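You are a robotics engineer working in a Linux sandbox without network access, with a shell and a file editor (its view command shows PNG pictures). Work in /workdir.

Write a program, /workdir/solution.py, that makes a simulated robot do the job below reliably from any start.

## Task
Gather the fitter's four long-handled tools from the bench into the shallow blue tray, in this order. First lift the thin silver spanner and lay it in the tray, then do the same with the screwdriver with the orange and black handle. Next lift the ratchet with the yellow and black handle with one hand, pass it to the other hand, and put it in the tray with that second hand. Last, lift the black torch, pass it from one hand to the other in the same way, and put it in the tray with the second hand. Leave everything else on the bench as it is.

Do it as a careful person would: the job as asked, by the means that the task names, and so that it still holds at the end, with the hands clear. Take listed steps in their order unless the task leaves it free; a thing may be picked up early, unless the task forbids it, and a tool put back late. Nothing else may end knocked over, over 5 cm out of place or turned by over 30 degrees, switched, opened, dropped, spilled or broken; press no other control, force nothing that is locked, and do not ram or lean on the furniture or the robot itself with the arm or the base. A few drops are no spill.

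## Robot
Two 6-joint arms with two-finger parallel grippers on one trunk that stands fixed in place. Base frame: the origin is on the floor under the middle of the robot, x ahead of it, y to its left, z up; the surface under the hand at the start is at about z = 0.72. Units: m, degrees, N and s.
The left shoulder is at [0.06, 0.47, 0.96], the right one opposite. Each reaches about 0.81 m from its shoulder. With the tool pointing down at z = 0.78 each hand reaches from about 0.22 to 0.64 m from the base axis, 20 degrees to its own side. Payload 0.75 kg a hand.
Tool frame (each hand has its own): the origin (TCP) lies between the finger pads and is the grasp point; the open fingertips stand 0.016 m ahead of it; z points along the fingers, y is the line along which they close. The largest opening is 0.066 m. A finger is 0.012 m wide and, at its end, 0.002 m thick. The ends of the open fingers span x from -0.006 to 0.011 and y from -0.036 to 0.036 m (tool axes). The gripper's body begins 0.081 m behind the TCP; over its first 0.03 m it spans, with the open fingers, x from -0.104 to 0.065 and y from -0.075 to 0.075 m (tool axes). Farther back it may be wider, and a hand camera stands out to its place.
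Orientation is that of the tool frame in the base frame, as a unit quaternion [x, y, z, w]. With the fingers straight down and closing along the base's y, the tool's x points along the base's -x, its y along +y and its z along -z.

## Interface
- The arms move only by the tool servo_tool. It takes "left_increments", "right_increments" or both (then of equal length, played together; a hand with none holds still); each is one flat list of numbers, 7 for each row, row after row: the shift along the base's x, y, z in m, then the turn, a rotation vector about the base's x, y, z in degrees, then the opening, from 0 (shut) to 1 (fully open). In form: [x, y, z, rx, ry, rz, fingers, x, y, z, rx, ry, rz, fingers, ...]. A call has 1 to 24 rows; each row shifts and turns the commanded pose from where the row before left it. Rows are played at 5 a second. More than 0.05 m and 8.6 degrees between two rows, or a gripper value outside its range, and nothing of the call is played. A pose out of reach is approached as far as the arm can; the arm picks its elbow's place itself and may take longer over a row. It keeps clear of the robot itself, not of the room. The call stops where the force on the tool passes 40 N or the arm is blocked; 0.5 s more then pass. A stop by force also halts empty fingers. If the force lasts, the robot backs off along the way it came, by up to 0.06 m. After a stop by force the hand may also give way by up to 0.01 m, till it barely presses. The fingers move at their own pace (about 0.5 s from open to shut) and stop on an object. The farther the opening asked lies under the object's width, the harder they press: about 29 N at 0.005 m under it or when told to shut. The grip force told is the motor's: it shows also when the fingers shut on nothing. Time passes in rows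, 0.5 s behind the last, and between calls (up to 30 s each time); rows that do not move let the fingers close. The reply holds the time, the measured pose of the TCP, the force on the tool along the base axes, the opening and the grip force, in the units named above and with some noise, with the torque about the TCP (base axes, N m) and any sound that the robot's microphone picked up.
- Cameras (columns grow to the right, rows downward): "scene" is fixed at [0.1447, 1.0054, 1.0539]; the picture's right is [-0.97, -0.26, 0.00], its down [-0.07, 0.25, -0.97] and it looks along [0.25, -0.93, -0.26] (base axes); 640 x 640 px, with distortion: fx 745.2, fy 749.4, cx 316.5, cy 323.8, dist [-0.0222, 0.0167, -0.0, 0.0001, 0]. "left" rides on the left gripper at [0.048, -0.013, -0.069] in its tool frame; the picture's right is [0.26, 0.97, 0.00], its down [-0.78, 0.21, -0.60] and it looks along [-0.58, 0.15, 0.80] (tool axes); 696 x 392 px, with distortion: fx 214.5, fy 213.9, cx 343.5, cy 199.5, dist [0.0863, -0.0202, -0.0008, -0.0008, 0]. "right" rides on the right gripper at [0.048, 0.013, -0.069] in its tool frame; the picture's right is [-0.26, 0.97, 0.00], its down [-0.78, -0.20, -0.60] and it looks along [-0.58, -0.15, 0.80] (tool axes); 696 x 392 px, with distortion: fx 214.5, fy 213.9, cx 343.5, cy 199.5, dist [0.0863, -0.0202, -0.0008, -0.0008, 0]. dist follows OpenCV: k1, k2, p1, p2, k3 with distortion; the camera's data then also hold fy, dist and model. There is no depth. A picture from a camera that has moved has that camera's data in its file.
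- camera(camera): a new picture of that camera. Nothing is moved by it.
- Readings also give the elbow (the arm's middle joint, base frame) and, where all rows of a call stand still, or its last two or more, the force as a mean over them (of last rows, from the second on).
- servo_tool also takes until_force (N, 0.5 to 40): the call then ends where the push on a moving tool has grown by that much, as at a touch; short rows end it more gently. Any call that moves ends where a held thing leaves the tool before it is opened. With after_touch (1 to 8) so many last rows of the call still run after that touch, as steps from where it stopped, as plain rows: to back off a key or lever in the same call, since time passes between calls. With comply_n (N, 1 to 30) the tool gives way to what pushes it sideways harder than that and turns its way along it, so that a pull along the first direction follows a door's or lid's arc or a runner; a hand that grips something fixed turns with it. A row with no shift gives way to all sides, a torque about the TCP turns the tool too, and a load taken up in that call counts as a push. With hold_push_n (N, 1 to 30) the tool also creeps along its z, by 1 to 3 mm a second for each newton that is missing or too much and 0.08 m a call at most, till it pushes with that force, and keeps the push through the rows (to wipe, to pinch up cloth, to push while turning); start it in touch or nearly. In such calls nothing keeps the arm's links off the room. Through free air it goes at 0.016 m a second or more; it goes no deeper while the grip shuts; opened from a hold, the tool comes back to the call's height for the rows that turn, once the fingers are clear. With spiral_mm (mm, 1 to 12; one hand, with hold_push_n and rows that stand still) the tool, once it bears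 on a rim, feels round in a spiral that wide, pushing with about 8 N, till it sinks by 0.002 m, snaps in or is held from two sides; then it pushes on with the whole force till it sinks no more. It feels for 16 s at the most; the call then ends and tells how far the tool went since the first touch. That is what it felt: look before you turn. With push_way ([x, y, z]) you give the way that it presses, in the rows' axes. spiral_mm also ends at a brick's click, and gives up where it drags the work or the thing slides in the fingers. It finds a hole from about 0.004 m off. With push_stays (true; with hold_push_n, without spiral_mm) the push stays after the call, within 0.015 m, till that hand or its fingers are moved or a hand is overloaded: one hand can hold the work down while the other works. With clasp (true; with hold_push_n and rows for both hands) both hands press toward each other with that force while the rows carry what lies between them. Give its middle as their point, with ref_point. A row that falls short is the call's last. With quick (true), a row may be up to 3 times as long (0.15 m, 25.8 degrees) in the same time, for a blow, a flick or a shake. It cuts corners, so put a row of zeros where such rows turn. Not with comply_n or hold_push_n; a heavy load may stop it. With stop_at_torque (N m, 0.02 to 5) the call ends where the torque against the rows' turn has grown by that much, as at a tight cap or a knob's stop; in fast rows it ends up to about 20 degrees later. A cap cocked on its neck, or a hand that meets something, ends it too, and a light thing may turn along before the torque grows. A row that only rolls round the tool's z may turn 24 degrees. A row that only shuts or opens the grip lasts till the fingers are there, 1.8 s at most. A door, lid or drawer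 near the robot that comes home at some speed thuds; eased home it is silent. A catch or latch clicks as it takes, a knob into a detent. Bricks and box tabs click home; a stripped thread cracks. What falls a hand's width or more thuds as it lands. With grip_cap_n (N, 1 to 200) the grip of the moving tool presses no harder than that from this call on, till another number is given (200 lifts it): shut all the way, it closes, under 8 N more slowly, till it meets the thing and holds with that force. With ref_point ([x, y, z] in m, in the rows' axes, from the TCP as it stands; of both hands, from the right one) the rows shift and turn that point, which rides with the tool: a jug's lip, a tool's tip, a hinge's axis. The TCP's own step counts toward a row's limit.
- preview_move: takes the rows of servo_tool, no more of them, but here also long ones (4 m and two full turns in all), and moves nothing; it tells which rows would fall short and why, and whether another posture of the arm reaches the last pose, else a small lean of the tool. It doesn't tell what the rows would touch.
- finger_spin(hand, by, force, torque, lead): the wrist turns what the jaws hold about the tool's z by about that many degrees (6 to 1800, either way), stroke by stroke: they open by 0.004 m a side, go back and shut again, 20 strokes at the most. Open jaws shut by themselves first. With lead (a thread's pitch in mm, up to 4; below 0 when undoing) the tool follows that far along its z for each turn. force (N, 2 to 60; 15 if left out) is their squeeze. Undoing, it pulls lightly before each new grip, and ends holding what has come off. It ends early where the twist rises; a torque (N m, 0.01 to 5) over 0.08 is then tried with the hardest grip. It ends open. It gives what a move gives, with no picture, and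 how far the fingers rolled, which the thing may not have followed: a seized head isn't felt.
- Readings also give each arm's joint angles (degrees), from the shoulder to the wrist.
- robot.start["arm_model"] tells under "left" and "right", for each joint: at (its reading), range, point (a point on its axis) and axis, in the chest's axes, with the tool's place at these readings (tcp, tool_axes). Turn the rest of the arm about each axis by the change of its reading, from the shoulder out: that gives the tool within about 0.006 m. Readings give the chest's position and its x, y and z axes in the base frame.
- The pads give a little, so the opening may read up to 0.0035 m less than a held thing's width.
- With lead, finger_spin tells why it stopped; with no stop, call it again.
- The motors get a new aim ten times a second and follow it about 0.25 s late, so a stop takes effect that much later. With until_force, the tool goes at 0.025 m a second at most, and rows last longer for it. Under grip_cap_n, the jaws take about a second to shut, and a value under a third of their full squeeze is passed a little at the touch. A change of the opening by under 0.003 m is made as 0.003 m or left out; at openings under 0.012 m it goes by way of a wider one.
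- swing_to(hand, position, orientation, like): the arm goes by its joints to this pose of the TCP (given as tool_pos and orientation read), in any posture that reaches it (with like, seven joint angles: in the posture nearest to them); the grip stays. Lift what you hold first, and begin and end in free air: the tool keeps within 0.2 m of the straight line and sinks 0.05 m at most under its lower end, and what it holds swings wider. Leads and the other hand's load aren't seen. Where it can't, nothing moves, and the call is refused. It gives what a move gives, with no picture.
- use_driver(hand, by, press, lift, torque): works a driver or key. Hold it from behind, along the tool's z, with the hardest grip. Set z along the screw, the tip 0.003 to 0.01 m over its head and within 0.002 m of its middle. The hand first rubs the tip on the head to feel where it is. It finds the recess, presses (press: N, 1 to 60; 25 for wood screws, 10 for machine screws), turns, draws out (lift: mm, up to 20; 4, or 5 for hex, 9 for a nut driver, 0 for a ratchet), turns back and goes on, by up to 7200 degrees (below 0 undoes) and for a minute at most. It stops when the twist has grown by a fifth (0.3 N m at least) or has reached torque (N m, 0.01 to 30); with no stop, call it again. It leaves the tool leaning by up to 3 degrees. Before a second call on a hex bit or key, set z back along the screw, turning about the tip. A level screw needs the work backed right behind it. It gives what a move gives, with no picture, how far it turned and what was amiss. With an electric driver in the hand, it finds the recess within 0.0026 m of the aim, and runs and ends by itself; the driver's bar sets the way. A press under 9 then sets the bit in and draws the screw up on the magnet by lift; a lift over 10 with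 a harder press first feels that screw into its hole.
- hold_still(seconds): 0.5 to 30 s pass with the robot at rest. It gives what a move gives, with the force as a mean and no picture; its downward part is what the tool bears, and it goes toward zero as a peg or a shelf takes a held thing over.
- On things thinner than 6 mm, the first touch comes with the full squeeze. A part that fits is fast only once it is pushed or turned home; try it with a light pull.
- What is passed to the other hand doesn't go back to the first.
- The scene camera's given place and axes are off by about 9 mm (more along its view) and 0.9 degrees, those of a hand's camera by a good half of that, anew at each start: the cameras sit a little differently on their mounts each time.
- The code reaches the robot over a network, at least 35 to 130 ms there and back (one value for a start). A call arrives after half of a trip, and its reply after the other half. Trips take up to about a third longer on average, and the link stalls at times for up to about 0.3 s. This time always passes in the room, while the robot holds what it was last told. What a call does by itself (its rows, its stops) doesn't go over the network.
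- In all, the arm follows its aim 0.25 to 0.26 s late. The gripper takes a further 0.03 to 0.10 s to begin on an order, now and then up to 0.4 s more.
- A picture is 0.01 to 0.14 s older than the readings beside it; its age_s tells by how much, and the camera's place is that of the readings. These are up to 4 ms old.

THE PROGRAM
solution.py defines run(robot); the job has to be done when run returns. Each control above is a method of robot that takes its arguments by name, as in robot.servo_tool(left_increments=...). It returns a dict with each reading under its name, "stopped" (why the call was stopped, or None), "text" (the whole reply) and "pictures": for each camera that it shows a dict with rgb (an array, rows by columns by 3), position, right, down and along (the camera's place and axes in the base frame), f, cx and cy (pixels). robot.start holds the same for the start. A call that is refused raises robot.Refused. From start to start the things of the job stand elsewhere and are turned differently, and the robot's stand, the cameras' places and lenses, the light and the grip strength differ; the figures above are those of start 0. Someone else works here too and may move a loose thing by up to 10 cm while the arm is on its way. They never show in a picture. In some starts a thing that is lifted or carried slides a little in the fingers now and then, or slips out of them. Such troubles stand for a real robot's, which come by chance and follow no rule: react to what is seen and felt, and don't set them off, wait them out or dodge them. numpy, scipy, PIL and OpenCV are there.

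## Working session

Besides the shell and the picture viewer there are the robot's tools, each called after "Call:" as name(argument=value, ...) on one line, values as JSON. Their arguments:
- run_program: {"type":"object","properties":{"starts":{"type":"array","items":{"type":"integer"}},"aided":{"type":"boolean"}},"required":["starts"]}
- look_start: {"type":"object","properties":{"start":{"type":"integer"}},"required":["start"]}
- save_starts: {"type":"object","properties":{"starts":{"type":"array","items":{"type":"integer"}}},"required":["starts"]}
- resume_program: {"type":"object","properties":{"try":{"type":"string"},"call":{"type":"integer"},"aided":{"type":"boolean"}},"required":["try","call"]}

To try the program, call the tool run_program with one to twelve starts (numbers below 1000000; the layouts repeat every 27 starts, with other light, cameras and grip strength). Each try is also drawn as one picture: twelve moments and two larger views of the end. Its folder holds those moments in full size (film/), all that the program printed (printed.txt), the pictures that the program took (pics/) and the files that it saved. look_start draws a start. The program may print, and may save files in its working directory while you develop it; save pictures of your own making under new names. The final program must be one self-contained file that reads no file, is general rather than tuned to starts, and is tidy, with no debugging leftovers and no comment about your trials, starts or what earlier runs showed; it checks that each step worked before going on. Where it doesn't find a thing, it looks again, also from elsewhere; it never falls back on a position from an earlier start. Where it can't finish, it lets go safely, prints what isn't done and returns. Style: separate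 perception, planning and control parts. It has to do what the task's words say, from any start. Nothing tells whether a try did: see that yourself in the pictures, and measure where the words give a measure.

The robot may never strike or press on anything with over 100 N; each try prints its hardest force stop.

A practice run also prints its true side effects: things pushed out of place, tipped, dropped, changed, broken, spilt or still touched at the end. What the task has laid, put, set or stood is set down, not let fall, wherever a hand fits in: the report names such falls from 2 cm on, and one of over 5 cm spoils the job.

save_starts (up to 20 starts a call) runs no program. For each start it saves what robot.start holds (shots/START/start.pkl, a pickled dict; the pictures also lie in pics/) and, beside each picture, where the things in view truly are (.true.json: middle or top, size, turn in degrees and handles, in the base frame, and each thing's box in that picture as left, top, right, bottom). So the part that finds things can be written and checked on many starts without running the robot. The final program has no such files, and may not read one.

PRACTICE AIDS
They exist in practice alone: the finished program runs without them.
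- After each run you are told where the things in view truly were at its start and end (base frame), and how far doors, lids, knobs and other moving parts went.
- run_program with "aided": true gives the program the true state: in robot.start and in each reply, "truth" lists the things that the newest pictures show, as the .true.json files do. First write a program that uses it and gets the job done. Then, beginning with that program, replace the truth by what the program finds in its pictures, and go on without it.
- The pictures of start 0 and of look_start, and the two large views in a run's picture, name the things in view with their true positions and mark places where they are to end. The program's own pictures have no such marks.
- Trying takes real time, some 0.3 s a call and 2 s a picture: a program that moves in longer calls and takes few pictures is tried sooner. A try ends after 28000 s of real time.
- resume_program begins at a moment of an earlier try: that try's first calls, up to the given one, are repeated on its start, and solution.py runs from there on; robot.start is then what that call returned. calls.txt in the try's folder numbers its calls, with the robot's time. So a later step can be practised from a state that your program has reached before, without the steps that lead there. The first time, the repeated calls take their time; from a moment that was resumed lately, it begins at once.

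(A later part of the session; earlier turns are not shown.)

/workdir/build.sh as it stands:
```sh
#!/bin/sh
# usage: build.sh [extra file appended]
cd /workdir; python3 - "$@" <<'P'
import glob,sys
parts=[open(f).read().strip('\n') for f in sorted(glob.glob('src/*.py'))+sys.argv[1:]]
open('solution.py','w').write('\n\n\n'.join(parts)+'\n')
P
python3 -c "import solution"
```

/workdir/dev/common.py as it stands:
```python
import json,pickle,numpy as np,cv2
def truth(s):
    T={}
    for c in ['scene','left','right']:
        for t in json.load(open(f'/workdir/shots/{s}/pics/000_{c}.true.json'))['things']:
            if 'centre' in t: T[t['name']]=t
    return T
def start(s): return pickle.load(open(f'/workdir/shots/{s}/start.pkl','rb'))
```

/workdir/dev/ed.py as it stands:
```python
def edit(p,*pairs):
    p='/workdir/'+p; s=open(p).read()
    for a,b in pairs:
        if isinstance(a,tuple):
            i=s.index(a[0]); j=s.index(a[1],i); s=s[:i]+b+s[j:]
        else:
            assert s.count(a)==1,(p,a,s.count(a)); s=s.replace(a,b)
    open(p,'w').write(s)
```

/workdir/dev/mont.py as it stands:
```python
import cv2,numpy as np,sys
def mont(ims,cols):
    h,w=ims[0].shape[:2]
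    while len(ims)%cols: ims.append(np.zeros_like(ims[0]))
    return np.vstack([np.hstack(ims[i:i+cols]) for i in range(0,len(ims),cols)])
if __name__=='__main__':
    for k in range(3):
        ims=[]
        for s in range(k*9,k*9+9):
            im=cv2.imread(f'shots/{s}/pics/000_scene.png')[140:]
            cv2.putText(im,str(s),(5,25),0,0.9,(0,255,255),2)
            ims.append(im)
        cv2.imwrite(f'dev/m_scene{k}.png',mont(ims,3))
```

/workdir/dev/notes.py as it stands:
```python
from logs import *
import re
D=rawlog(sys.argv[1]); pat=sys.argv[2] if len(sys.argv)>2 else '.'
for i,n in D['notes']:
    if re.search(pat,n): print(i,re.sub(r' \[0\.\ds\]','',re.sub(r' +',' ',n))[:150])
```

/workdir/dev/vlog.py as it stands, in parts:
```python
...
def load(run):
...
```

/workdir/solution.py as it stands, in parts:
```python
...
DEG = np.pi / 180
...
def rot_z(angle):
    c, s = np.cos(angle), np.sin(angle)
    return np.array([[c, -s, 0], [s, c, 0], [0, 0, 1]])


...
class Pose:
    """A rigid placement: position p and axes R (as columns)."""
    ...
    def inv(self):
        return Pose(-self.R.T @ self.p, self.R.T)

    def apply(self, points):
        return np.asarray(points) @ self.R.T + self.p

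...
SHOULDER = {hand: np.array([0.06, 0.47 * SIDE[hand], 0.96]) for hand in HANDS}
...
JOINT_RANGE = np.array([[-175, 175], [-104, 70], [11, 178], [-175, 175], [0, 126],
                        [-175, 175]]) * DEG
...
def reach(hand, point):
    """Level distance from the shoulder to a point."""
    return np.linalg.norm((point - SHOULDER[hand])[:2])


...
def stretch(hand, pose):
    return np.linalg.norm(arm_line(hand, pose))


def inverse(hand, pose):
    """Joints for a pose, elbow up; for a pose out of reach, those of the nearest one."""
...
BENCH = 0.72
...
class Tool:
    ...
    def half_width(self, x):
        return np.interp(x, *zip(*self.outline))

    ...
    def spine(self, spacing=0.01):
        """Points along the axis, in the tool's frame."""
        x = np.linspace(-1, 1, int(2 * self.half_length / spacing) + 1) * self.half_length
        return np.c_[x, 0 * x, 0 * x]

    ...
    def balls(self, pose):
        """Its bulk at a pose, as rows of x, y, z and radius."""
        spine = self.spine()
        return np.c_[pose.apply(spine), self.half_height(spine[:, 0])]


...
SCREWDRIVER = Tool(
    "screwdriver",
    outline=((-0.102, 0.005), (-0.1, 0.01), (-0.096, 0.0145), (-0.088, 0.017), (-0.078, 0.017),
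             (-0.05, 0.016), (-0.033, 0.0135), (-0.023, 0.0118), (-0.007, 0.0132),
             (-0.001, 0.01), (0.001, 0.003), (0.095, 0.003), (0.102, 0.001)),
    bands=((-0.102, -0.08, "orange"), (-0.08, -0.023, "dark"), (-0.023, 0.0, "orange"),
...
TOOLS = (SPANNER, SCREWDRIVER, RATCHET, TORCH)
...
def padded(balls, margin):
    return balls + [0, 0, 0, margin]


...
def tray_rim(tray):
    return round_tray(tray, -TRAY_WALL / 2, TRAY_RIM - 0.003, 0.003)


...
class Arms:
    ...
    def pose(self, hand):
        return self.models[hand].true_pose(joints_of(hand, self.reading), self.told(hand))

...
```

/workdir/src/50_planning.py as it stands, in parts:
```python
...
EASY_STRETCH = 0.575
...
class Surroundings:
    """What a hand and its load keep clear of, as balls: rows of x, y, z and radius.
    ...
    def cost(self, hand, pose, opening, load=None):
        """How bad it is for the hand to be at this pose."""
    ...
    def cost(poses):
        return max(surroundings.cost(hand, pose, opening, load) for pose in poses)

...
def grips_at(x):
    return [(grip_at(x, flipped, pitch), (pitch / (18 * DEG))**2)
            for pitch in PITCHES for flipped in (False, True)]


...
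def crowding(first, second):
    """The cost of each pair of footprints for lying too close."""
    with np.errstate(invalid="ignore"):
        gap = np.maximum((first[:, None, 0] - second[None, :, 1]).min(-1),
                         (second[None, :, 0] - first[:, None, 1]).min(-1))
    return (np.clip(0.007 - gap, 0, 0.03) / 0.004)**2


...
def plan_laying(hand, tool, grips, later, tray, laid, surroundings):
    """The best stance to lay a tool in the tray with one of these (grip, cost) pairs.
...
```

View /workdir/dev/a.png

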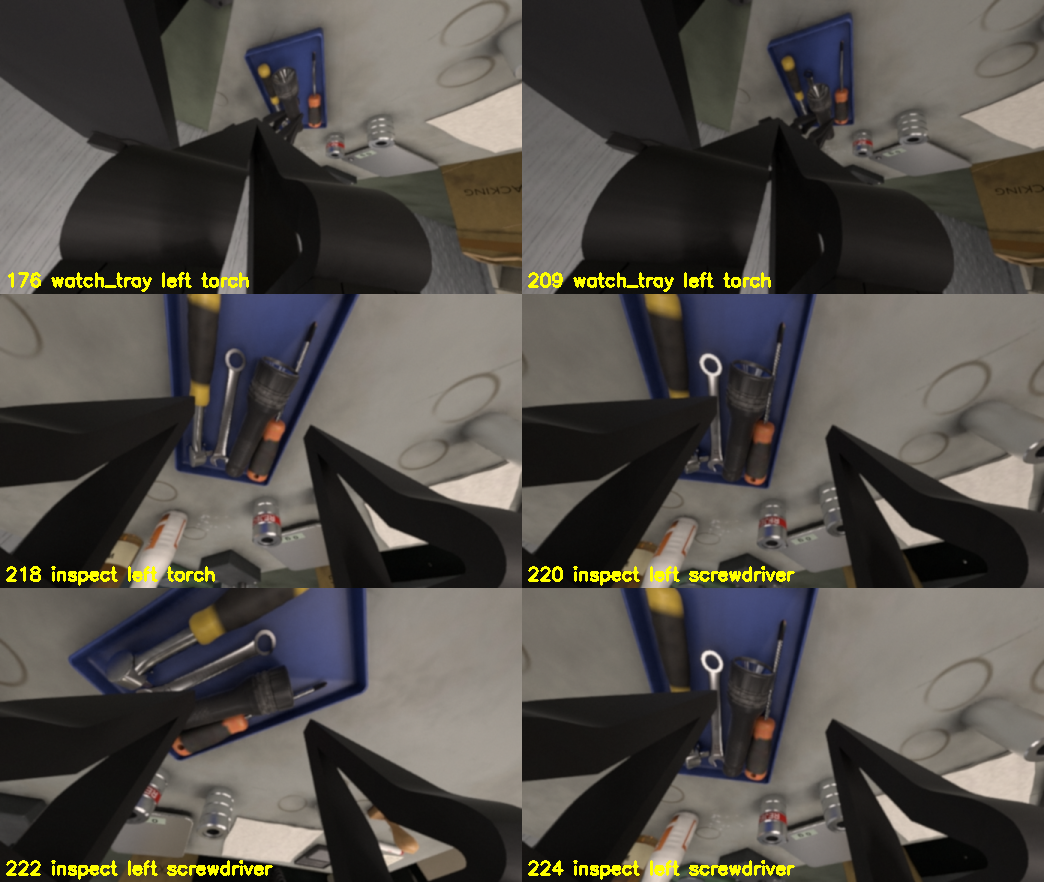

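```bash
cd /workdir; cat src/50_planning.py
```

```text
# ======================================================================================
# Planning
# ======================================================================================

CARRY_HEIGHT = BENCH + 0.125
EASY_STRETCH = 0.575
HOPELESS = 40.0


def free_pose(x, y, z, hand, yaw=0.0, roll=0.0, pitch=0.0):
    """A hand pose given as for the left hand; the right hand's is its mirror image."""
    side = SIDE[hand]
    return Pose([x, side * y, z],
                rot_x(-side * roll) @ rot_z(side * yaw) @ rot_y(pitch) @ DOWNWARD)


def parking(hand):
    return free_pose(0.27, 0.40, 1.0, hand, yaw=-15 * DEG)


def hand_clearance(points, opening):
    """About how far points (in the hand's frame) are from the fingers and from the rest."""
    mirrored = np.c_[points[:, 0], np.abs(points[:, 1]), points[:, 2]]
    normals, offsets = finger_planes(opening, 1, margin=0.0)
    beyond = np.maximum(HAND_BOXES[:, 0] - points[:, None], points[:, None] - HAND_BOXES[:, 1])
    boxes = np.linalg.norm(np.maximum(beyond, 0), axis=-1) + np.minimum(beyond.max(-1), 0)
    return np.minimum((mirrored @ normals.T - offsets).max(1), boxes.min(1))


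def lowest_fingertip(pose, opening):
    corners = lattice([-0.003, 0.008], np.array([-1, 1]) * (opening / 2 + 0.002), [FINGERTIP])
    return pose.apply(corners)[..., 2].min()


def posture_cost(hand, pose):
    """Grows as the arm nears its full stretch or the ends of its joints."""
    joints = inverse(hand, pose)
    slack = np.minimum(joints - JOINT_RANGE[:, 0], JOINT_RANGE[:, 1] - joints)
    length = stretch(hand, pose)
    return ((np.maximum(14 * DEG - slack, 0) / (3 * DEG))**2).sum() + 0.05 * joints[3]**2 + (
        max(length - EASY_STRETCH, 0) / 0.015)**2 + (max(length - 0.596, 0) / 0.0015)**2


@dataclass
class Load:
    """A tool in a hand."""
    hand: str
    tool: Tool
    in_hand: Pose


@dataclass
class Stance:
    """A pose of a hand and what speaks against it; at a tool, also the tool's place and grip."""
    cost: float
    pose: Pose = None
    place: Pose = None
    grip: Pose = None
    opening: float = 0.0


def by_cost(stances):
    return sorted(stances, key=lambda stance: stance.cost)


def cheapest(stances):
    return min(stances, key=lambda stance: stance.cost, default=Stance(np.inf))


def charged(stance, cost):
    return replace(stance, cost=stance.cost + cost)


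class Surroundings:
    """What a hand and its load keep clear of, as balls: rows of x, y, z and radius.

    Snags are poses that a hand has failed to get to; it prefers other ones.
    """

    def __init__(self, *groups, snags=()):
        self.balls, self.snags = np.concatenate([TRUNK, *groups]), snags

    def cost(self, hand, pose, opening, load=None):
        """How bad it is for the hand to be at this pose."""
        near = self.balls[np.linalg.norm(self.balls[:, :3] - pose.p, axis=1) < 0.36]
        overlaps = [BENCH + 0.02 - pose.apply(HAND_CORNERS)[:, 2].min()]
        if len(near):
            points = pose.local(near[:, :3])
            overlaps.append((near[:, 3] - hand_clearance(points, opening)).max())
            if load:
                along = load.in_hand.local(points)
                along[:, 0] = np.maximum(np.abs(along[:, 0]) - load.tool.half_length, 0)
                overlaps.append((near[:, 3] + 0.02 - np.linalg.norm(along, axis=1)).max())
        snagged = sum(np.less(pose.gap(snag), (0.07, 6 * DEG)).all() for snag in self.snags)
        return posture_cost(hand, pose) + ((np.maximum(overlaps, 0) / 0.005)**2).sum() + 5 * snagged


# ---- Ways through free air ----------------------------------------------------------------

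def way(hand, corners, turns):
    """Poses along straight legs, the hand turning as its joints would take it.

    turns gives, for each corner, how much of the whole turn is done by then.
    """
    first, last = inverse(hand, corners[0]), inverse(hand, corners[-1])
    longest = max(EASY_STRETCH, stretch(hand, corners[0]), stretch(hand, corners[-1]))
    poses = []
    for start, end, before, after in zip(corners, corners[1:], turns, turns[1:]):
        sweep_angle = np.linalg.norm(last - first) * (after - before)
        count = int(max(np.linalg.norm(end.p - start.p) / 0.04, sweep_angle / (10 * DEG))) + 1
        for t in np.arange(1, count + 1) / count:
            joints = first + (last - first) * (before + t * (after - before))
            pose = Pose(start.p + t * (end.p - start.p), forward(hand, joints).R)
            too_far = max(stretch(hand, pose) - longest, 0)
            poses.append(pose.shifted(-unit(arm_line(hand, pose)) * too_far))
    return poses[:-1] + [corners[-1]]


def plan_route(hand, start, goal, surroundings, opening, load=None):
    """The straight way if it is clear, else the best way round or over."""
    def cost(poses):
        return max(surroundings.cost(hand, pose, opening, load) for pose in poses)

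    best = way(hand, [start, goal], [0, 1])
    best_cost, enough = cost(best), cost([start, goal]) + 1
    middle = (start.p + goal.p) / 2
    detours = [[middle + [dx, dy, dz]] for dz in (0, 0.06) for dx, dy in
               ((-0.05, 0), (0.05, 0), (-0.1, 0), (-0.05, 0.1), (-0.05, -0.1))]
    detours += [[np.r_[start.p[:2], z], np.r_[goal.p[:2], z]] for z in (0.93, 1.02)]
    for points in detours:
        for turns in ([0.5], [0], [1]) if len(points) == 1 else ([0, 1],):
            if best_cost <= enough:
                return best
            poses = way(hand, [start, *map(Pose, points), goal], [0, *turns, 1])
            if cost(poses) < best_cost - 0.5:
                best, best_cost = poses, cost(poses)
    return best


# ---- Views ----------------------------------------------------------------------------------

SURVEY_PLACES = ((0.42, 0.16, -15), (0.42, 0.32, -15), (0.42, 0.48, -15), (0.34, 0.6, -15),
                 (0.27, 0.46, -15), (0.27, 0.2, -15))
SECOND_SURVEY_PLACES = ((0.33, 0.16, 25), (0.4, 0.4, 25), (0.38, 0.62, 10), (0.24, 0.34, -50))
SURVEY_HEIGHT = BENCH + 0.33
TRAY_POSTURES = ((-50, 0), (50, 15), (170, 30), (0, 65), (-20, 35))
SPARE_TRAY_POSTURES = ((-90, 10), (10, 10), (120, 20))
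LOOKOUT_POSTURES = ((-45, 20), (-20, 35), (-80, 30))


def hidden_by(balls, eye, points):
    """For each point, whether one of the balls covers it as seen from the eye."""
    offsets = balls[:, :3] - eye
    along = offsets @ unit(points - eye).T
    return ((along > 0) & ((offsets**2).sum(1)[:, None] - along**2 < balls[:, 3:]**2)).any(0)


def plan_tray_views(model, tray, surroundings, postures, blocking=NO_BALLS, nearest=-0.1):
    """For each posture (yaw and roll), a pose from which a shut hand sees the tray well.

    The hand looks past the blocking balls, stays at least nearest to its own side of the
    middle, and stays high if it is far out.  Each pose comes with its shortcomings.
    """
    hand, lens = model.hand, model.lens
    outline = round_tray(tray, 0.0, 0.0, 0.0)[::3, :3]
    normals, offsets = finger_planes(0.0, 1, margin=0.003)

    def rated(pose):
        camera = pose @ model.mount
        pixels = lens.project(camera.local(outline))
        seen = ((pixels > 15) & (pixels < np.array(lens.size) - 15)).all(1)
        sight = model.mount.p + np.multiply.outer(np.arange(0.03, 0.11, 0.01),
                                                  unit(pose.local(outline) - model.mount.p))
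        sight[..., 1] = np.abs(sight[..., 1])
        seen &= ((sight @ normals.T - offsets).max(-1) > 0).all(0)
        seen &= ~hidden_by(blocking, camera.p, outline)
        return Stance(1.5 * (1 - seen.mean()) + np.linalg.norm(camera.p - tray.p), pose)

    places = [place for place in itertools.product(
        np.arange(0.26, 0.47, 0.05), np.arange(nearest, nearest + 0.41, 0.05), (0.89, 0.95, 1.01))
        if place[0] < 0.38 or place[2] > 1]
    stances = []
    for yaw, roll in postures:
        options = by_cost(rated(free_pose(*place, hand, yaw * DEG, roll * DEG, pitch * DEG))
                          for place in places for pitch in (0, 25))
        stances += itertools.islice(
            (option for option in options if surroundings.cost(hand, option.pose, 0.0) < 0.6), 1)
    return stances


def untwisted_yaw(hand, point):
    """The yaw of a hand that hangs over this point with its wrist unturned."""
    x, y, _ = SHOULDER[hand] - point
    return np.arctan2(y, x)


def lined_up(yaw, place):
    """The yaw nearest to this one that runs along a lying tool."""
    return yaw + (place.yaw - yaw + np.pi / 2) % np.pi - np.pi / 2


def plan_close_view(hand, place, yaw, surroundings):
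    """A pose of about this yaw from which an open hand sees all of a lying tool."""
    upright = rot_z(yaw + np.pi) @ DOWNWARD
    outward = unit((place.p - SHOULDER[hand]) * [1, 1, 0])
    options = []
    for lean, height, behind in itertools.product((0, 12, 24, 36), (0.115, 0.15, 0.19, 0.24),
                                                  (0.06, 0.09)):
        axes = rotation(np.cross(outward, UP) * lean * DEG) @ upright
        pose = Pose(place.p + axes @ [behind, 0, -height], axes)
        options.append(Stance(surroundings.cost(hand, pose, FULL_OPENING) + (lean / 20)**2
                              + 20 * height + 5 * behind, pose))
    return cheapest(options).pose


# ---- Grips and stances ----------------------------------------------------------------------

GRIP_DEPTH = 0.014
PITCHES = np.array([0, -12, 12, -24, 24]) * DEG
ROLLS = np.array([0, -8, 8, -16, 16, -24, 24, -32, 32, -38, 38, -44, 44]) * DEG


def grip_at(x, flipped, pitch):
    """The tool's pose in a hand that holds it at x."""
    axes = rot_y(pitch) @ rot_z(np.pi * flipped) @ DOWNWARD
    return Pose([x, 0, 0] - axes[:, 2] * (FINGERTIP - GRIP_DEPTH), axes).inv()


def grips_at(x):
    return [(grip_at(x, flipped, pitch), (pitch / (18 * DEG))**2)
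            for pitch in PITCHES for flipped in (False, True)]


def grip_place(in_hand):
    """Where along the tool the fingers hold it."""
    return in_hand.inv().p[0]


def centred(in_hand):
    """A tool's pose in the hand once the fingers have shut and lined it up between them."""
    along = unit(in_hand.R[:, 0] * [1, 0, 1])
    across = np.array([0, np.sign(in_hand.R[1, 1]), 0])
    return Pose(in_hand.p * [1, 0, 1], np.c_[along, across, np.cross(along, across)])


def holding(pose, in_hand, roll):
    return pose @ Pose(R=rot_x(roll)) @ in_hand.inv()


def best_stance(hand, tool, place, grip, play, surroundings, picking):
    """The best lean about a lying tool's axis, with the fingertips above what it lies on."""
    x = grip_place(grip)
    opening = min(2 * tool.half_width(x) + play, FULL_OPENING)
    floor = place.apply([x, 0, 0])[2] - tool.height - tool.slope * x + (0 if tool.flat else 0.002)
    best = Stance(np.inf)
    for roll in ROLLS[:1] if picking and tool.flat else ROLLS:
        cost = (roll / (20 * DEG))**2
        if cost > best.cost:
            break
        pose = holding(place, grip, roll)
        sunk = max(floor - lowest_fingertip(pose, opening), 0)
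        if picking:
            pose = pose.shifted(pose.R[:, 2] * sunk / -abs(pose.R[2, 2]))
            cost += 0 if tool.flat else (sunk / 0.005)**2 + HOPELESS * (sunk > 0.011)
        else:
            pose = pose.shifted(UP * sunk)
            cost += 0 if tool.flat else (sunk / 0.01)**2
        cost += surroundings.cost(hand, pose, opening)
        if cost < best.cost:
            best = Stance(cost, pose, place, grip, opening)
    return best


def plan_grasps(hand, tool, place, x, surroundings):
    """For each grip at x, the best stance to lift the tool by; narrow where room is short."""
    return [cheapest(charged(best_stance(hand, tool, place, grip, play, surroundings, True),
                             cost + narrowness)
                     for play, narrowness in ((0.026, 0), (0.018, 0.7), (0.011, 2.5)))
            for grip, cost in grips_at(x)]


def plan_rest(load, near, tray, surroundings):
    """A free place on the bench to put a held tool down, near a point."""
    stances = []
    for x, y, yaw in itertools.product((0.33, 0.38, 0.43), near[1] + np.arange(-0.3, 0.31, 0.06),
                                       np.arange(0, 360, 45) * DEG):
        place = load.tool.lying(x, y, yaw)
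        body = load.tool.balls(place)
        gap = min(tray_distance(tray.local(body[:, :3])).min() - 0.02,
                  (np.linalg.norm(body[:, None, :3] - surroundings.balls[:, :3], axis=-1)
                   - body[:, 3:] - surroundings.balls[:, 3]).min())
        stances.append(charged(
            best_stance(load.hand, load.tool, place, load.in_hand, 0.02, surroundings, False),
            (max(0.04 - gap, 0) / 0.008)**2 + 10 * np.linalg.norm(place.p[:2] - near[:2])))
    return cheapest(stances)


def plan_hands(tool, place, tray, second_hand):
    """Pairs of the hand that lifts a tool and the one that lays it down, the handiest first.

    second_hand is the hand that the tool has been passed to already, if any.
    """
    def effort(pair):
        farthest = max(reach(pair[0], place.p), reach(pair[1], tray.p))
        return max(farthest, 0.61) + 0.01 * (pair[0] != pair[1]) + (
            second_hand is not None and pair != (second_hand, second_hand))

    pairs = [(hand, OTHER[hand]) for hand in HANDS if tool.pass_grips]
    pairs += [(hand, hand) for hand in HANDS if not tool.must_pass or hand == second_hand]
    return sorted(pairs, key=effort)


def backed_off(pose, distance):
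    return pose.shifted(-pose.R[:, 2] * distance)


def raised(hand, pose, height):
    """The pose taken up to this height, and drawn in if the arm can't reach it there."""
    lifted = Pose([*pose.p[:2], max(height, pose.p[2])], pose.R)
    wrist = arm_line(hand, lifted)
    room = np.sqrt(0.594**2 - wrist[2]**2)
    return lifted.shifted(-unit(wrist * [1, 1, 0]) * max(np.hypot(*wrist[:2]) - room, 0))


# ---- The pass -------------------------------------------------------------------------------

PASS_HEIGHT = BENCH + 0.16
PASS_ROLL = 85 * DEG
PASS_APPROACH = 0.075
FINGER_GAP = 0.007


def facing(hand, pose, in_hand):
    """The hand's pose at a tool in the air, coming from its own side."""
    return holding(pose, in_hand, -SIDE[hand] * np.sign(pose.R[0, 0]) * PASS_ROLL)


def unrolled(pose):
    """The frame on the same axis whose y is level."""
    return Pose(pose.p, rot_z(pose.yaw) @ rot_y(-np.arcsin(pose.R[2, 0])))


def plan_pass(load, taking_grip, tray, surroundings, now):
    """Where the tool is to be while it is passed, and what speaks against that."""
    giver, taker = load.hand, OTHER[load.hand]
    joints = inverse(giver, now)

    def cost(pose):
        giving, taking = facing(giver, pose, load.in_hand), facing(taker, pose, taking_grip)
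        over_tray = ramp(tray_distance(tray.local(pose.apply(load.tool.spine()))), 0.03, 0).mean()
        return (surroundings.cost(giver, giving, 0.03, load)
                + surroundings.cost(taker, taking, FULL_OPENING)
                + surroundings.cost(taker, backed_off(taking, PASS_APPROACH), FULL_OPENING)
                + 0.1 * np.sum((inverse(giver, giving) - joints)**2) + 0.7 * over_tray
                + 5 * np.linalg.norm(giving.p - now.p) * (abs(now.R[2, 2]) < 0.3)
                + sum(ramp(reach(hand, pose.p), 0.55, 0.65) for hand in HANDS))

    turn = np.pi * (taking_grip.R[0, 0] > 0)
    middle = Pose([-(grip_place(load.in_hand) + grip_place(taking_grip)) / 2, 0, 0])
    poses = [Pose([x, y, PASS_HEIGHT], rot_z(yaw * DEG + turn)) @ middle
             for x, y, yaw in itertools.product((0.3, 0.33, 0.36, 0.39), (-0.06, 0.0, 0.06, 0.12),
                                                (0, -15, 15, -30, 30))]
    costs = [cost(pose) + (pose.R[1, 0] / 0.3)**2 + 10 * abs(pose.p[0] - 0.35) for pose in poses]
    return poses[np.argmin(costs)], min(costs)


def plan_overviews(taker, tool_pose, surroundings):
    """Poses from which the taking hand sees an offered tool against the bench, the best first."""
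    options = []
    for lean, height, behind in itertools.product((10, 20, 30), (0.11, 0.14), (0.06, 0.085)):
        axes = rot_x(-SIDE[taker] * lean * DEG) @ DOWNWARD
        pose = Pose(tool_pose.p + axes @ [behind, 0, -height], axes)
        options.append(Stance(surroundings.cost(taker, pose, FULL_OPENING) + lean / 20
                              + 20 * height + 5 * behind, pose))
    return [option.pose for option in by_cost(options)]


def plan_taking(taker, tool, pose, grip, giver_balls):
    """The grip nearest to the wished one that leaves room beside the giving hand, or None."""
    for shift in sorted(np.arange(-0.03, 0.031, 0.001), key=abs):
        moved = grip @ Pose([-shift, 0, 0])
        x, taking = grip_place(moved), facing(taker, pose, moved)
        gaps = [hand_clearance(backed_off(taking, back).local(giver_balls[:, :3]), opening)
                - giver_balls[:, 3]
                for back in (0, 0.03) for opening in (2 * tool.half_width(x) - 0.004, 0.045)]
        if np.min(gaps) > FINGER_GAP and tool.can_be_held_at(x):
            return moved
    return None


def leaves_room(giver, tool, grip):
    """Whether the other hand will fit on a tool that is held with this grip."""
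    balls = hand_balls(facing(giver, Pose(), grip), 2 * tool.half_width(grip_place(grip)))
    return plan_taking(OTHER[giver], tool, Pose(), grip_at(tool.pass_grips[1], False, 0.0),
                       padded(balls, 0.003)) is not None


# ---- Room in the tray -----------------------------------------------------------------------

STATIONS = np.arange(-0.125, 0.126, 0.005)
RELEASE_PLAY = 0.008


def footprint(tool, poses):
    """For poses in the tray's frame: the tool's two sides at each station along the tray."""
    spine = tool.spine(0.004)
    points = np.array([pose.apply(spine) for pose in poses])
    radius = tool.half_width(spine[:, 0]) - (0.002 if tool.flat else 0)
    here = np.abs(points[..., 0, None] - STATIONS) < 0.0051
    low = np.where(here, (points[..., 1] - radius)[..., None], np.inf).min(1)
    high = np.where(here, (points[..., 1] + radius)[..., None], -np.inf).max(1)
    return np.stack([low, high], 1).astype(np.float32)


def crowding(first, second):
    """The cost of each pair of footprints for lying too close."""
    with np.errstate(invalid="ignore"):
        gap = np.maximum((first[:, None, 0] - second[None, :, 1]).min(-1),
                         (second[None, :, 0] - first[:, None, 1]).min(-1))
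    return (np.clip(0.007 - gap, 0, 0.03) / 0.004)**2


class Berths:
    """The places that one tool could take in the tray, each with its own cost."""

    def __init__(self, tool, hand, x, tray, laid):
        self.tool = tool
        play = TRAY_HALF[0] - TRAY_WALL - tool.half_length - 0.009
        self.poses = [tool.lying(u, v, yaw, TRAY_FLOOR)
                      for u in (-play, 0.01 - play, 0, play - 0.01, play)
                      for v in np.arange(-0.051, 0.052, 0.003) for yaw in (0, np.pi)]
        self.body = footprint(tool, self.poses)
        grips = np.array([pose.apply([x, 0, 0]) for pose in self.poses])
        to_shoulder = tray.local(SHOULDER[hand])[:2] - grips[:, :2]
        too_far = np.maximum(np.linalg.norm(to_shoulder, axis=1) - EASY_STRETCH, 0)
        lean = too_far * unit(to_shoulder)[:, 1]
        wedge = (tool.half_width(x) + 0.009
                 + 0.15 * np.maximum(np.stack([-lean, lean], 1), 0)) * [-1, 1]
        at_grip = np.abs(grips[:, :1] - STATIONS) < 0.016
        fingers = np.where(at_grip[:, None], (grips[:, 1:2] + wedge)[..., None],
                           np.array([[np.inf], [-np.inf]]))
        self.reach = np.stack([np.minimum(self.body[:, 0], fingers[:, 0]),
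                               np.maximum(self.body[:, 1], fingers[:, 1])], 1).astype(np.float32)
        inner = TRAY_HALF[1] - TRAY_WALL
        walls = np.array([[-1, -inner], [inner, 1]])[..., None]
        near_end = ramp(np.abs([pose.p[0] for pose in self.poses]), play - 0.01, play)
        self.cost = crowding(self.reach, walls).sum(1) + (too_far / 0.07)**4 + 1.5 * near_end
        for other, pose in laid.items():
            self.cost += self.beside(other, footprint(other, [tray.inv() @ pose]))[:, 0]

    def beside(self, other, bodies):
        """The cost of each place against each of these footprints of a tool laid earlier."""
        return crowding(self.body if other.flat else self.reach, bodies)


def plan_places(berths, tray, count=8):
    """The best places for the first of these tools that leave room for the later ones."""
    chosen = np.arange(len(berths[0].poses))[:, None]
    totals = berths[0].cost
    for later in berths[1:]:
        table = totals[:, None] + later.cost
        for column, earlier in zip(chosen.T, berths):
            table = table + later.beside(earlier.tool, earlier.body).T[column]
        kept = np.argsort(table, axis=None)[:6000]
        rows, columns = np.unravel_index(kept, table.shape)
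        chosen, totals = np.c_[chosen[rows], columns], table[rows, columns]
    best = np.full(len(berths[0].poses), np.inf)
    np.minimum.at(best, chosen[:, 0], totals)
    return [(best[i], tray @ berths[0].poses[i]) for i in np.argsort(best)[:count]
            if np.isfinite(best[i])]


def plan_laying(hand, tool, grips, later, tray, laid, surroundings):
    """The best stance to lay a tool in the tray with one of these (grip, cost) pairs.

    later holds (tool, hand, grip place) for the tools that have to fit in afterwards.
    """
    queue = [(tool, hand, grip_place(grips[0][0])), *later]
    berths = [Berths(*entry, tray, laid) for entry in queue]
    return cheapest(
        charged(best_stance(hand, tool, place, grip, RELEASE_PLAY, surroundings, False),
                place_cost + grip_cost)
        for place_cost, place in plan_places(berths, tray) for grip, grip_cost in grips)
```

```bash
cd /workdir/dev; sed -n 95,161p ../src/10_base.py; cat tpack.py; for r in 015_start78 018_start105; do python notes.py $r 'plan_laying|close_in right|lies_in' | cut -c1-110 | tail -17; done; python - <<'E'
import pickle
s=pickle.load(open('../shots/0/start.pkl','rb')); print([(j['range']) for j in s['arm_model']['right']['joints']] if 'joints' in s['arm_model']['right'] else s['arm_model']['right'])
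E
```

```text
    def shifted(self, shift):
        return Pose(self.p + shift, self.R)

    def nudged(self, step):
        """Shifted by step[:3] and turned in place by the rotation vector step[3:]."""
        return Pose(self.p + step[:3], rotation(step[3:]) @ self.R)

    def step_to(self, other):
        return np.r_[other.p - self.p, rotation_vector(other.R @ self.R.T)]

    def gap(self, other):
        """Distance and angle to another pose."""
        step = self.step_to(other)
        return np.linalg.norm(step[:3]), np.linalg.norm(step[3:])

    @property
    def yaw(self):
        return np.arctan2(self.R[1, 0], self.R[0, 0])


SHOULDER = {hand: np.array([0.06, 0.47 * SIDE[hand], 0.96]) for hand in HANDS}
UPPER_ARM, FOREARM, WRIST_TO_TCP, ELBOW_CRANK = 0.3059, 0.300, 0.1997, 11.31 * DEG
FLANGE = np.array([[0.0, 0, 1], [0, 1, 0], [-1, 0, 0]])
JOINT_RANGE = np.array([[-175, 175], [-104, 70], [11, 178], [-175, 175], [0, 126],
                        [-175, 175]]) * DEG


def joints_of(hand, reading):
    """The six moving joints of a reading, with the same senses for both arms."""
    joints = np.array(reading[hand + "_joint angles"])[[0, 1, 3, 4, 5, 6]] * DEG
    return joints * [-1, 1, 1, -1, 1, -1] if hand == "left" else joints


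def forward(hand, q):
    waist = rot_z(q[0])
    elbow = SHOULDER[hand] + waist @ rot_y(q[1] + ELBOW_CRANK)[:, 2] * UPPER_ARM
    forearm = waist @ rot_y(q[1] + q[2] - np.pi / 2)
    axes = forearm @ rot_x(q[3]) @ rot_y(q[4]) @ rot_x(q[5]) @ FLANGE
    return Pose(elbow + forearm[:, 0] * FOREARM + axes[:, 2] * WRIST_TO_TCP, axes)


def reach(hand, point):
    """Level distance from the shoulder to a point."""
    return np.linalg.norm((point - SHOULDER[hand])[:2])


def arm_line(hand, pose):
    """The vector from the shoulder to the wrist."""
    return pose.p - pose.R[:, 2] * WRIST_TO_TCP - SHOULDER[hand]


def stretch(hand, pose):
    return np.linalg.norm(arm_line(hand, pose))


def inverse(hand, pose):
    """Joints for a pose, elbow up; for a pose out of reach, those of the nearest one."""
    wrist = arm_line(hand, pose)
    d = np.clip(np.linalg.norm(wrist), 0.05, UPPER_ARM + FOREARM - 1e-4)
    rise = np.arccos((UPPER_ARM**2 + d * d - FOREARM**2) / (2 * UPPER_ARM * d))
    bend = np.arccos((d * d - UPPER_ARM**2 - FOREARM**2) / (2 * UPPER_ARM * FOREARM))
    waist = np.arctan2(wrist[1], wrist[0])
    shoulder = np.arctan2(np.hypot(wrist[0], wrist[1]), wrist[2]) - rise - ELBOW_CRANK
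    elbow = bend + ELBOW_CRANK
    m = (rot_z(waist) @ rot_y(shoulder + elbow - np.pi / 2)).T @ pose.R @ FLANGE.T
    return np.array([waist, shoulder, elbow, np.arctan2(m[1, 0], -m[2, 0]),
                     np.arccos(np.clip(m[0, 0], -1, 1)), np.arctan2(m[0, 1], m[0, 2])])
import sys,time; sys.path.insert(0,'/workdir')
from solution import *
from common import truth
from mont import mont
ims=[]
for s in (0,9,20,24,25,22):
    t=truth(s)['work tray']; tray=Pose([*t['centre'][:2],BENCH],rot_z(t['yaw']*DEG)); laid={}; t0=time.time()
    im=np.full((320,540,3),255,np.uint8); px=lambda p:(int(270+p[0]*2000),int(160-p[1]*2000))
    cv2.rectangle(im,px((-.127,-.072)),px((.127,.072)),(255,0,0),2)
    hands={T:'right' for T in TOOLS}
    if np.linalg.norm(tray.p[:2]-SHOULDER['left'][:2])<.62: hands[SCREWDRIVER]='left'
    X={T:(T.pass_grips[1] if T.pass_grips and hands[T]=='right' else T.balance) for T in TOOLS}
    for k,T in enumerate(TOOLS):
        c=plan_places([Berths(U,hands[U],X[U],tray,laid) for U in TOOLS[k:]],tray); laid[T]=c[0][1]
        L=tray.inv()@laid[T]; print(s,T.name,round(c[0][0],2),L.p[:2].round(3),round(L.yaw/DEG),end=' | ')
        for p in T.spine(.002): cv2.circle(im,px(L.apply(p)),int(T.half_width(p[0])*2000),[(150,150,150),(0,120,255),(0,220,220),(0,0,0)][k],-1)
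        cv2.circle(im,px(L.apply([X[T],0,0])),6,(0,0,255),-1)
    print(round(time.time()-t0,1)); ims.append(im)
cv2.imwrite('a.png',mont(ims,2))
55 plan_laying spanner right cost 66.1 at [-31. 24. 6.] tilt 44
69 close_in right short 4.4 off [-1. 6. -1.]
80 lies_in spanner True [-40. 19. 16.] -3
80 plan_laying screwdriver left cost 40.4 at [ 16. -42. 14.] tilt 8
83 plan_laying screwdriver left cost 40.4 at [ 16. -42. 14.] tilt 8
91 plan_laying screwdriver left cost 40.1 at [ 16. -42. 14.] tilt 8
105 lies_in screwdriver True [ 19. -35. 14.] -1
118 plan_laying ratchet right cost 51.9 at [18. 45. 14.] tilt 38
128 close_in right short -0.3 off [1. 1. 0.]
132 plan_laying ratchet right cost 52.1 at [18. 45. 14.] tilt 38
144 close_in right short -0.8 off [-1. -0. 1.]
151 lies_in ratchet True [15. 43. 14.] 3
161 plan_laying torch right cost 85.4 at [-34. -6. 21.] tilt 44
169 close_in right short 1.2 off [ 0. -1. -1.]
173 plan_laying torch right cost 85.8 at [-34. -6. 21.] tilt 44
189 close_in right short 18.7 off [ -2. -13. -14.]
202 lies_in torch True [-26. -11. 21.] 6
74 lies_in spanner True [-33. 23. 6.] 1
74 plan_laying screwdriver left cost 45.5 at [ 6. -45. 14.] tilt 8
76 plan_laying screwdriver left cost 45.4 at [ 6. -45. 14.] tilt 8
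84 plan_laying screwdriver left cost 45.2 at [ 6. -45. 14.] tilt 8
101 lies_in screwdriver True [ -1. -38. 14.] -3
110 plan_laying ratchet right cost 60.3 at [-0. 48. 14.] tilt 38
118 close_in right short 0.2 off [-0. -0. -0.]
123 plan_laying ratchet right cost 61.7 at [-0. 48. 14.] tilt 38
135 close_in right short 0.9 off [ 1. 1. -0.]
141 lies_in ratchet True [-10. 53. 14.] 5
161 plan_laying torch right cost 66.7 at [-24. -3. 21.] tilt 44
168 close_in right short 1.1 off [ 1. 0. -1.]
172 plan_laying torch right cost 65.3 at [-24. -3. 21.] tilt 44
182 close_in right short 0.1 off [-2. -0. -0.]
188 lies_in torch True [-23. -10. 21.] 8
190 lies_in screwdriver True [ -1. -38. 14.] -1
192 lies_in ratchet True [-10. 52. 14.] 5
{'at': [51.87, 17.14, 0.0, 81.99, -0.07, 81.63, 51.72], 'range': [[-175.0, 175.0], [-104.0, 70.0], [0.0, 0.0], [2.0, 178.0], [-175.0, 175.0], [-105.0, 126.0], [-175.0, 175.0]], 'point': [[0.06, -0.47, -0.0481], [0.06, -0.47, 0.0], [0.06, -0.47, 0.0], [0.1497, -0.3557, 0.2691], [0.2717, -0.2004, 0.2374], [0.3326, -0.1227, 0.2216], [0.3319, -0.1239, 0.1168]], 'axis': [[0.0, 0.0, 1.0], [-0.7866, 0.6175, 0.0], [0.0, 0.0, 0.0], [-0.7866, 0.6175, 0.0], [0.6097, 0.7766, -0.1586], [-0.7867, 0.6174, -0.0011], [-0.0073, -0.0111, -0.9999]], 'slides': [False, False, False, False, False, False, False], 'tcp': [0.3312, -0.1249, 0.0218], 'tool_axes': [[-1.0, -0.002, 0.0065], [-0.002, 0.9999, -0.0111], [-0.0065, -0.0111, -0.9999]]}
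```

```bash
cd /workdir/dev; python - <<'E'
from ed import edit
edit('src/50_planning.py',
('''EASY_STRETCH = 0.575
''','''EASY_STRETCH = 0.575
LONGEST_REACH = 0.705
'''),
(('''def posture_cost(''','''@dataclass
class Load'''),'''def excess(value, limit, scale):
    """A cost that grows with the square of how far values are over their limit."""
    return (np.maximum(np.subtract(value, limit), 0) / scale)**2


def posture_cost(hand, pose):
    """Grows as the arm nears its full stretch or the ends of its joints, and steeply there."""
    joints = inverse(hand, pose)
    beyond = np.maximum(JOINT_RANGE[:, 0] - joints, joints - JOINT_RANGE[:, 1]) / DEG
    length = stretch(hand, pose)
    return ((excess(beyond, -14, 3) + excess(beyond, -1, 0.4)).sum() + 0.05 * joints[3]**2
            + excess(length, EASY_STRETCH, 0.015) + excess(length, 0.596, 0.0015))


'''),
('''((np.maximum(overlaps, 0) / 0.005)**2).sum()''','''excess(overlaps, 0, 0.005).sum()'''),
('''(max(0.04 - gap, 0) / 0.008)**2''','''excess(0.04, gap, 0.008)'''),
('''        too_far = np.maximum(np.linalg.norm(to_shoulder, axis=1) - EASY_STRETCH, 0)
''','''        distance = np.linalg.norm(to_shoulder, axis=1)
        too_far = np.maximum(distance - EASY_STRETCH, 0)
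'''),
('''        self.cost = crowding(self.reach, walls).sum(1) + (too_far / 0.07)**4 + 1.5 * near_end
''','''        self.cost = (crowding(self.reach, walls).sum(1) + 1.5 * near_end + (too_far / 0.07)**4
                     + excess(distance, LONGEST_REACH, 0.004))
'''))
E
cd ..; ./build.sh; cd dev; cat > tlay24.py <<'E'
import sys,time; sys.path.insert(0,'/workdir')
from solution import *
from common import truth
from mont import mont
np.set_printoptions(suppress=True,precision=3)
ims=[]
for s,dx,dy in ((24,0,0),(24,.006,.004),(24,-.006,-.004),(24,.012,.008),(25,0,0),(9,0,0)):
    t=truth(s)['work tray']; tray=Pose([t['centre'][0]+dx,t['centre'][1]+dy,BENCH],rot_z(t['yaw']*DEG)); laid={}; t0=time.time()
    im=np.full((320,540,3),255,np.uint8); px=lambda p:(int(270+p[0]*2000),int(160-p[1]*2000))
    cv2.rectangle(im,px((-.127,-.072)),px((.127,.072)),(255,0,0),2)
    hands={T:'right' for T in TOOLS}
    if np.linalg.norm(tray.p[:2]-SHOULDER['left'][:2])<.62: hands[SCREWDRIVER]='left'
    X={T:(T.pass_grips[1] if T.pass_grips and hands[T]=='right' else T.balance) for T in TOOLS}
    print(s,round(reach('right',tray.p),3))
    for k,T in enumerate(TOOLS):
        around=Surroundings(padded(np.concatenate([tray_rim(tray)]+[U.balls(p) for U,p in laid.items()]),.002))
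        st=plan_laying(hands[T],T,grips_at(X[T]),[(U,hands[U],X[U]) for U in TOOLS[k+1:]],tray,laid,around); laid[T]=st.place
        L=tray.inv()@laid[T]; h=hands[T]
        print('  ',T.name,round(st.cost,1),(L.p[:2]*1000).round(),round(L.yaw/DEG),'tilt',round(np.arccos(-st.pose.R[2,2])/DEG),'q2',round(inverse(h,st.pose)[1]/DEG,1),'post',round(posture_cost(h,st.pose),1),'coll',round(around.cost(h,st.pose,st.opening)-posture_cost(h,st.pose),1),'raise',round(1000*((st.pose@st.grip).p[2]-st.place.p[2]),1))
        for p in T.spine(.002): cv2.circle(im,px(L.apply(p)),int(T.half_width(p[0])*2000),[(150,150,150),(0,120,255),(0,220,220),(0,0,0)][k],-1)
        cv2.circle(im,px(L.apply([X[T],0,0])),6,(0,0,255),-1)
    ims.append(im)
cv2.imwrite('a.png',mont(ims,2))
E
python tlay24.py
```

```text
24 0.718
   spanner 77.1 [21. 33.] 180 tilt 40 q2 64.2 post 7.4 coll 0.3 raise 15.5
   screwdriver 36.1 [ -0. -42.] 180 tilt 2 q2 47.6 post 0.0 coll 0.1 raise 2.3
   ratchet 42.5 [-8. 51.] 180 tilt 32 q2 60.1 post 1.8 coll 1.7 raise 8.0
   torch 36.0 [-24.   3.] 0 tilt 44 q2 66.3 post 11.8 coll 0.2 raise 8.2
24 0.725
   spanner 87.8 [21. 33.] 180 tilt 45 q2 64.0 post 7.0 coll 1.8 raise 15.4
   screwdriver 48.1 [ -0. -42.] 180 tilt 2 q2 48.0 post 0.0 coll 0.1 raise 2.3
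   ratchet 56.1 [-9. 51.] 180 tilt 38 q2 59.4 post 1.3 coll 2.8 raise 8.2
   torch 49.1 [-25.   6.] 0 tilt 44 q2 67.3 post 14.2 coll 0.4 raise 8.5
24 0.711
   spanner 59.5 [-21.  21.] 180 tilt 45 q2 62.2 post 4.2 coll 0.2 raise 15.4
   screwdriver 37.8 [  6. -45.] 180 tilt 8 q2 45.6 post 0.0 coll 0.2 raise 5.1
   ratchet 41.5 [-0. 48.] 180 tilt 32 q2 59.5 post 1.3 coll 0.8 raise 8.0
   torch 44.7 [-24.  -6.] 0 tilt 44 q2 66.9 post 13.1 coll 0.3 raise 8.2
24 0.731
   spanner 103.5 [21. 33.] 180 tilt 45 q2 65.5 post 10.0 coll 1.8 raise 15.4
   screwdriver 65.1 [  6. -39.] 180 tilt 2 q2 47.4 post 0.0 coll 0.0 raise 2.3
   ratchet 74.3 [-19.  51.] 180 tilt 38 q2 60.5 post 2.3 coll 2.8 raise 8.2
   torch 65.9 [-35.   9.] 0 tilt 44 q2 68.1 post 16.3 coll 0.8 raise 8.5
25 0.617
   spanner 9.9 [-21.  15.] 180 tilt 14 q2 55.6 post 0.0 coll 0.0 raise 12.9
   screwdriver 4.8 [  6. -15.] 180 tilt 2 q2 37.3 post 0.0 coll 0.0 raise 2.3
   ratchet 7.0 [ -8. -51.] 180 tilt 27 q2 55.5 post 0.0 coll 0.0 raise 7.8
   torch 4.3 [24. 45.] 0 tilt 15 q2 57.1 post 0.1 coll 0.4 raise 0.0
9 0.605
   spanner 9.3 [21. 15.] 0 tilt 12 q2 55.9 post 0.0 coll 0.0 raise 11.4
   screwdriver 4.1 [ -6. -15.] 0 tilt 2 q2 51.0 post 0.0 coll 0.0 raise 2.3
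   ratchet 5.0 [  9. -51.] 0 tilt 14 q2 56.6 post 0.0 coll 0.0 raise 6.8
   torch 3.8 [-24.  45.] 180 tilt 15 q2 54.3 post 0.0 coll 0.4 raise 0.0
```

View /workdir/dev/a.png

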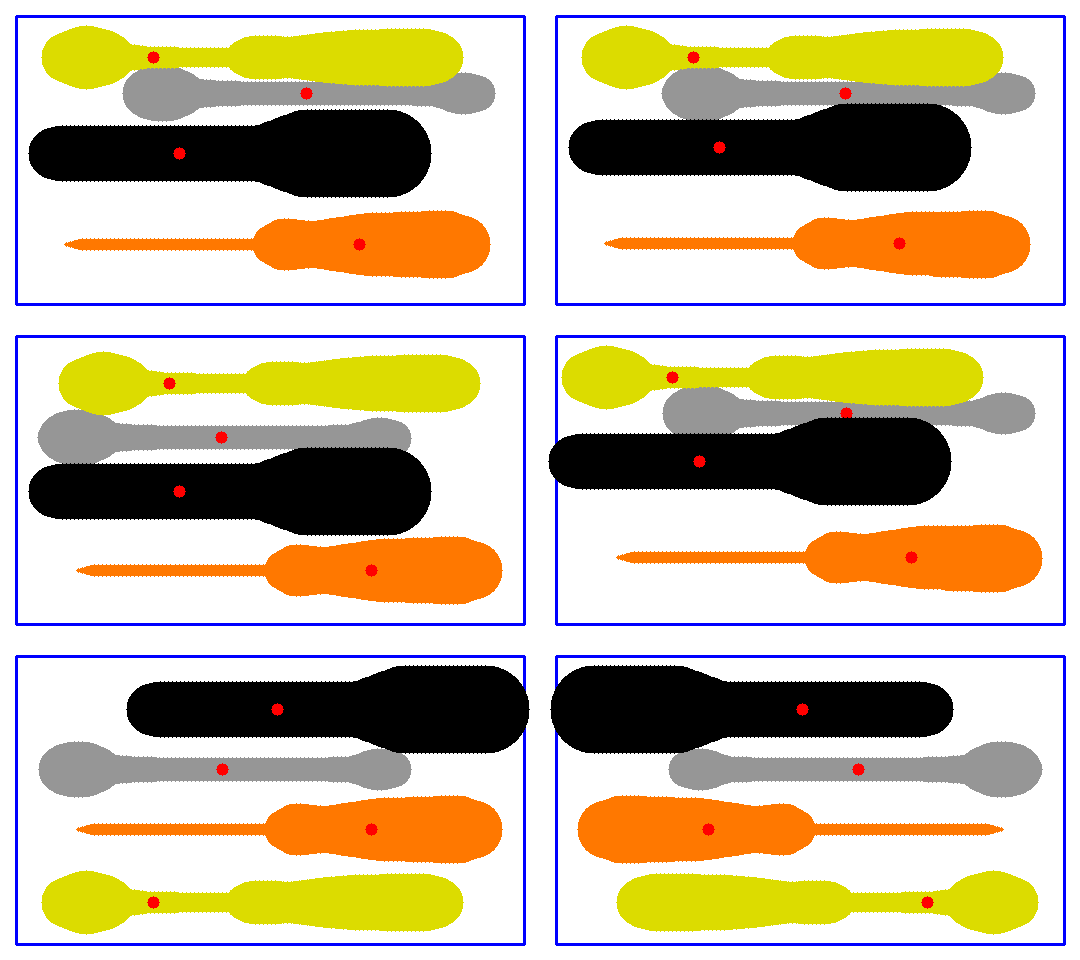

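```bash
cd /workdir/dev; cat > twidth.py <<'E'
import pickle,glob,collections,numpy as np
W=collections.defaultdict(list)
for f in sorted(glob.glob('../runs/01[4-9]*/log.pkl')+glob.glob('../runs/02*/log.pkl')):
    try: D=pickle.load(open(f,'rb'))
    except Exception: continue
    tool=''
    for e in D['log']:
        if e.get('tool'): tool=e['tool']
        if e['tag']=='call' and 'shut_on' in e['where']:
            h=next(k for k in e['kw'] if 'incre' in k).split('_')[0]
            W[tool,'pass' if 'hand_over' in e['where'] else 'lift'].append(e['reading'][h+'_opening']*1000)
for k,v in W.items(): print(k,len(v),np.sort(v).round(1)[[0,1,2,len(v)//4,len(v)//2,3*len(v)//4,-4,-3,-2,-1]] if len(v)>4 else v)
E
python twidth.py; sed -n 82,118p ../src/20_shapes.py
```

```text
('spanner', 'lift') 60 [ 0.  12.4 12.4 12.5 12.6 12.7 13.1 13.2 13.2 13.3]
('screwdriver', 'lift') 57 [29.2 30.2 30.3 30.7 31.3 31.7 32.8 32.9 33.2 33.2]
('screwdriver', 'pass') 22 [25.9 26.5 26.5 27.4 27.8 28.1 28.2 28.2 28.6 29.3]
('ratchet', 'lift') 60 [ 0.  12.1 13.8 15.4 15.6 15.8 16.  16.1 16.2 16.4]
('ratchet', 'pass') 54 [11.2 11.4 11.5 11.8 12.2 12.9 13.8 14.6 17.3 19.5]
('torch', 'lift') 60 [ 0.  26.1 26.2 26.8 27.  27.5 28.8 28.8 29.1 30.7]
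('torch', 'pass') 52 [25.5 25.6 25.8 26.2 26.6 27.  27.5 27.8 28.1 28.2]

SPANNER = Tool(
    "spanner",
    outline=((-0.087, 0.003), (-0.083, 0.009), (-0.076, 0.011), (-0.069, 0.009),
             (-0.062, 0.0066), (0.0, 0.006), (0.045, 0.0066), (0.06, 0.008), (0.066, 0.012),
             (0.074, 0.0146), (0.082, 0.013), (0.087, 0.008)),
    bands=((-0.087, -0.03, "steel"), (-0.03, 0.03, "steel"), (0.03, 0.087, "steel")),
    full_agreement=0.5, height=0.004, slope=0.0, balance=0.003, grip_range=(-0.04, 0.04),
    pass_grips=(), flat=True)
SCREWDRIVER = Tool(
    "screwdriver",
    outline=((-0.102, 0.005), (-0.1, 0.01), (-0.096, 0.0145), (-0.088, 0.017), (-0.078, 0.017),
             (-0.05, 0.016), (-0.033, 0.0135), (-0.023, 0.0118), (-0.007, 0.0132),
             (-0.001, 0.01), (0.001, 0.003), (0.095, 0.003), (0.102, 0.001)),
    bands=((-0.102, -0.08, "orange"), (-0.08, -0.023, "dark"), (-0.023, 0.0, "orange"),
           (0.001, 0.102, "steel")),
    full_agreement=0.62, height=0.012, slope=-0.04, balance=-0.045, grip_range=(-0.085, -0.006),
    pass_grips=(-0.064, -0.028))
RATCHET = Tool(
    "ratchet",
    outline=((-0.0995, 0.004), (-0.097, 0.009), (-0.093, 0.0128), (-0.084, 0.015),
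             (-0.05, 0.014), (-0.035, 0.0127), (-0.021, 0.0108), (0.0, 0.0113), (0.005, 0.009),
             (0.0065, 0.0052), (0.05, 0.0056), (0.066, 0.0075), (0.072, 0.013), (0.083, 0.0165),
             (0.094, 0.0125), (0.0995, 0.004)),
    bands=((-0.0995, -0.079, "yellow"), (-0.079, -0.021, "dark"), (-0.021, 0.005, "yellow"),
           (0.0065, 0.0995, "steel")),
    full_agreement=0.61, height=0.012, slope=0.0, balance=0.043, grip_range=(0.015, 0.062),
    pass_grips=(0.02, 0.05), must_pass=True)
TORCH = Tool(
    "torch",
    outline=((-0.0835, 0.013), (-0.08, 0.0142), (0.02, 0.0142), (0.043, 0.022),
             (0.0835, 0.022)),
    bands=((-0.0835, -0.03, "dark"), (-0.03, 0.025, "dark"), (0.025, 0.0835, "dark")),
    full_agreement=0.55, height=0.0193, slope=0.06, balance=-0.005, grip_range=(-0.045, 0.02),
    pass_grips=(0.012, -0.021), must_pass=True)
TOOLS = (SPANNER, SCREWDRIVER, RATCHET, TORCH)
```

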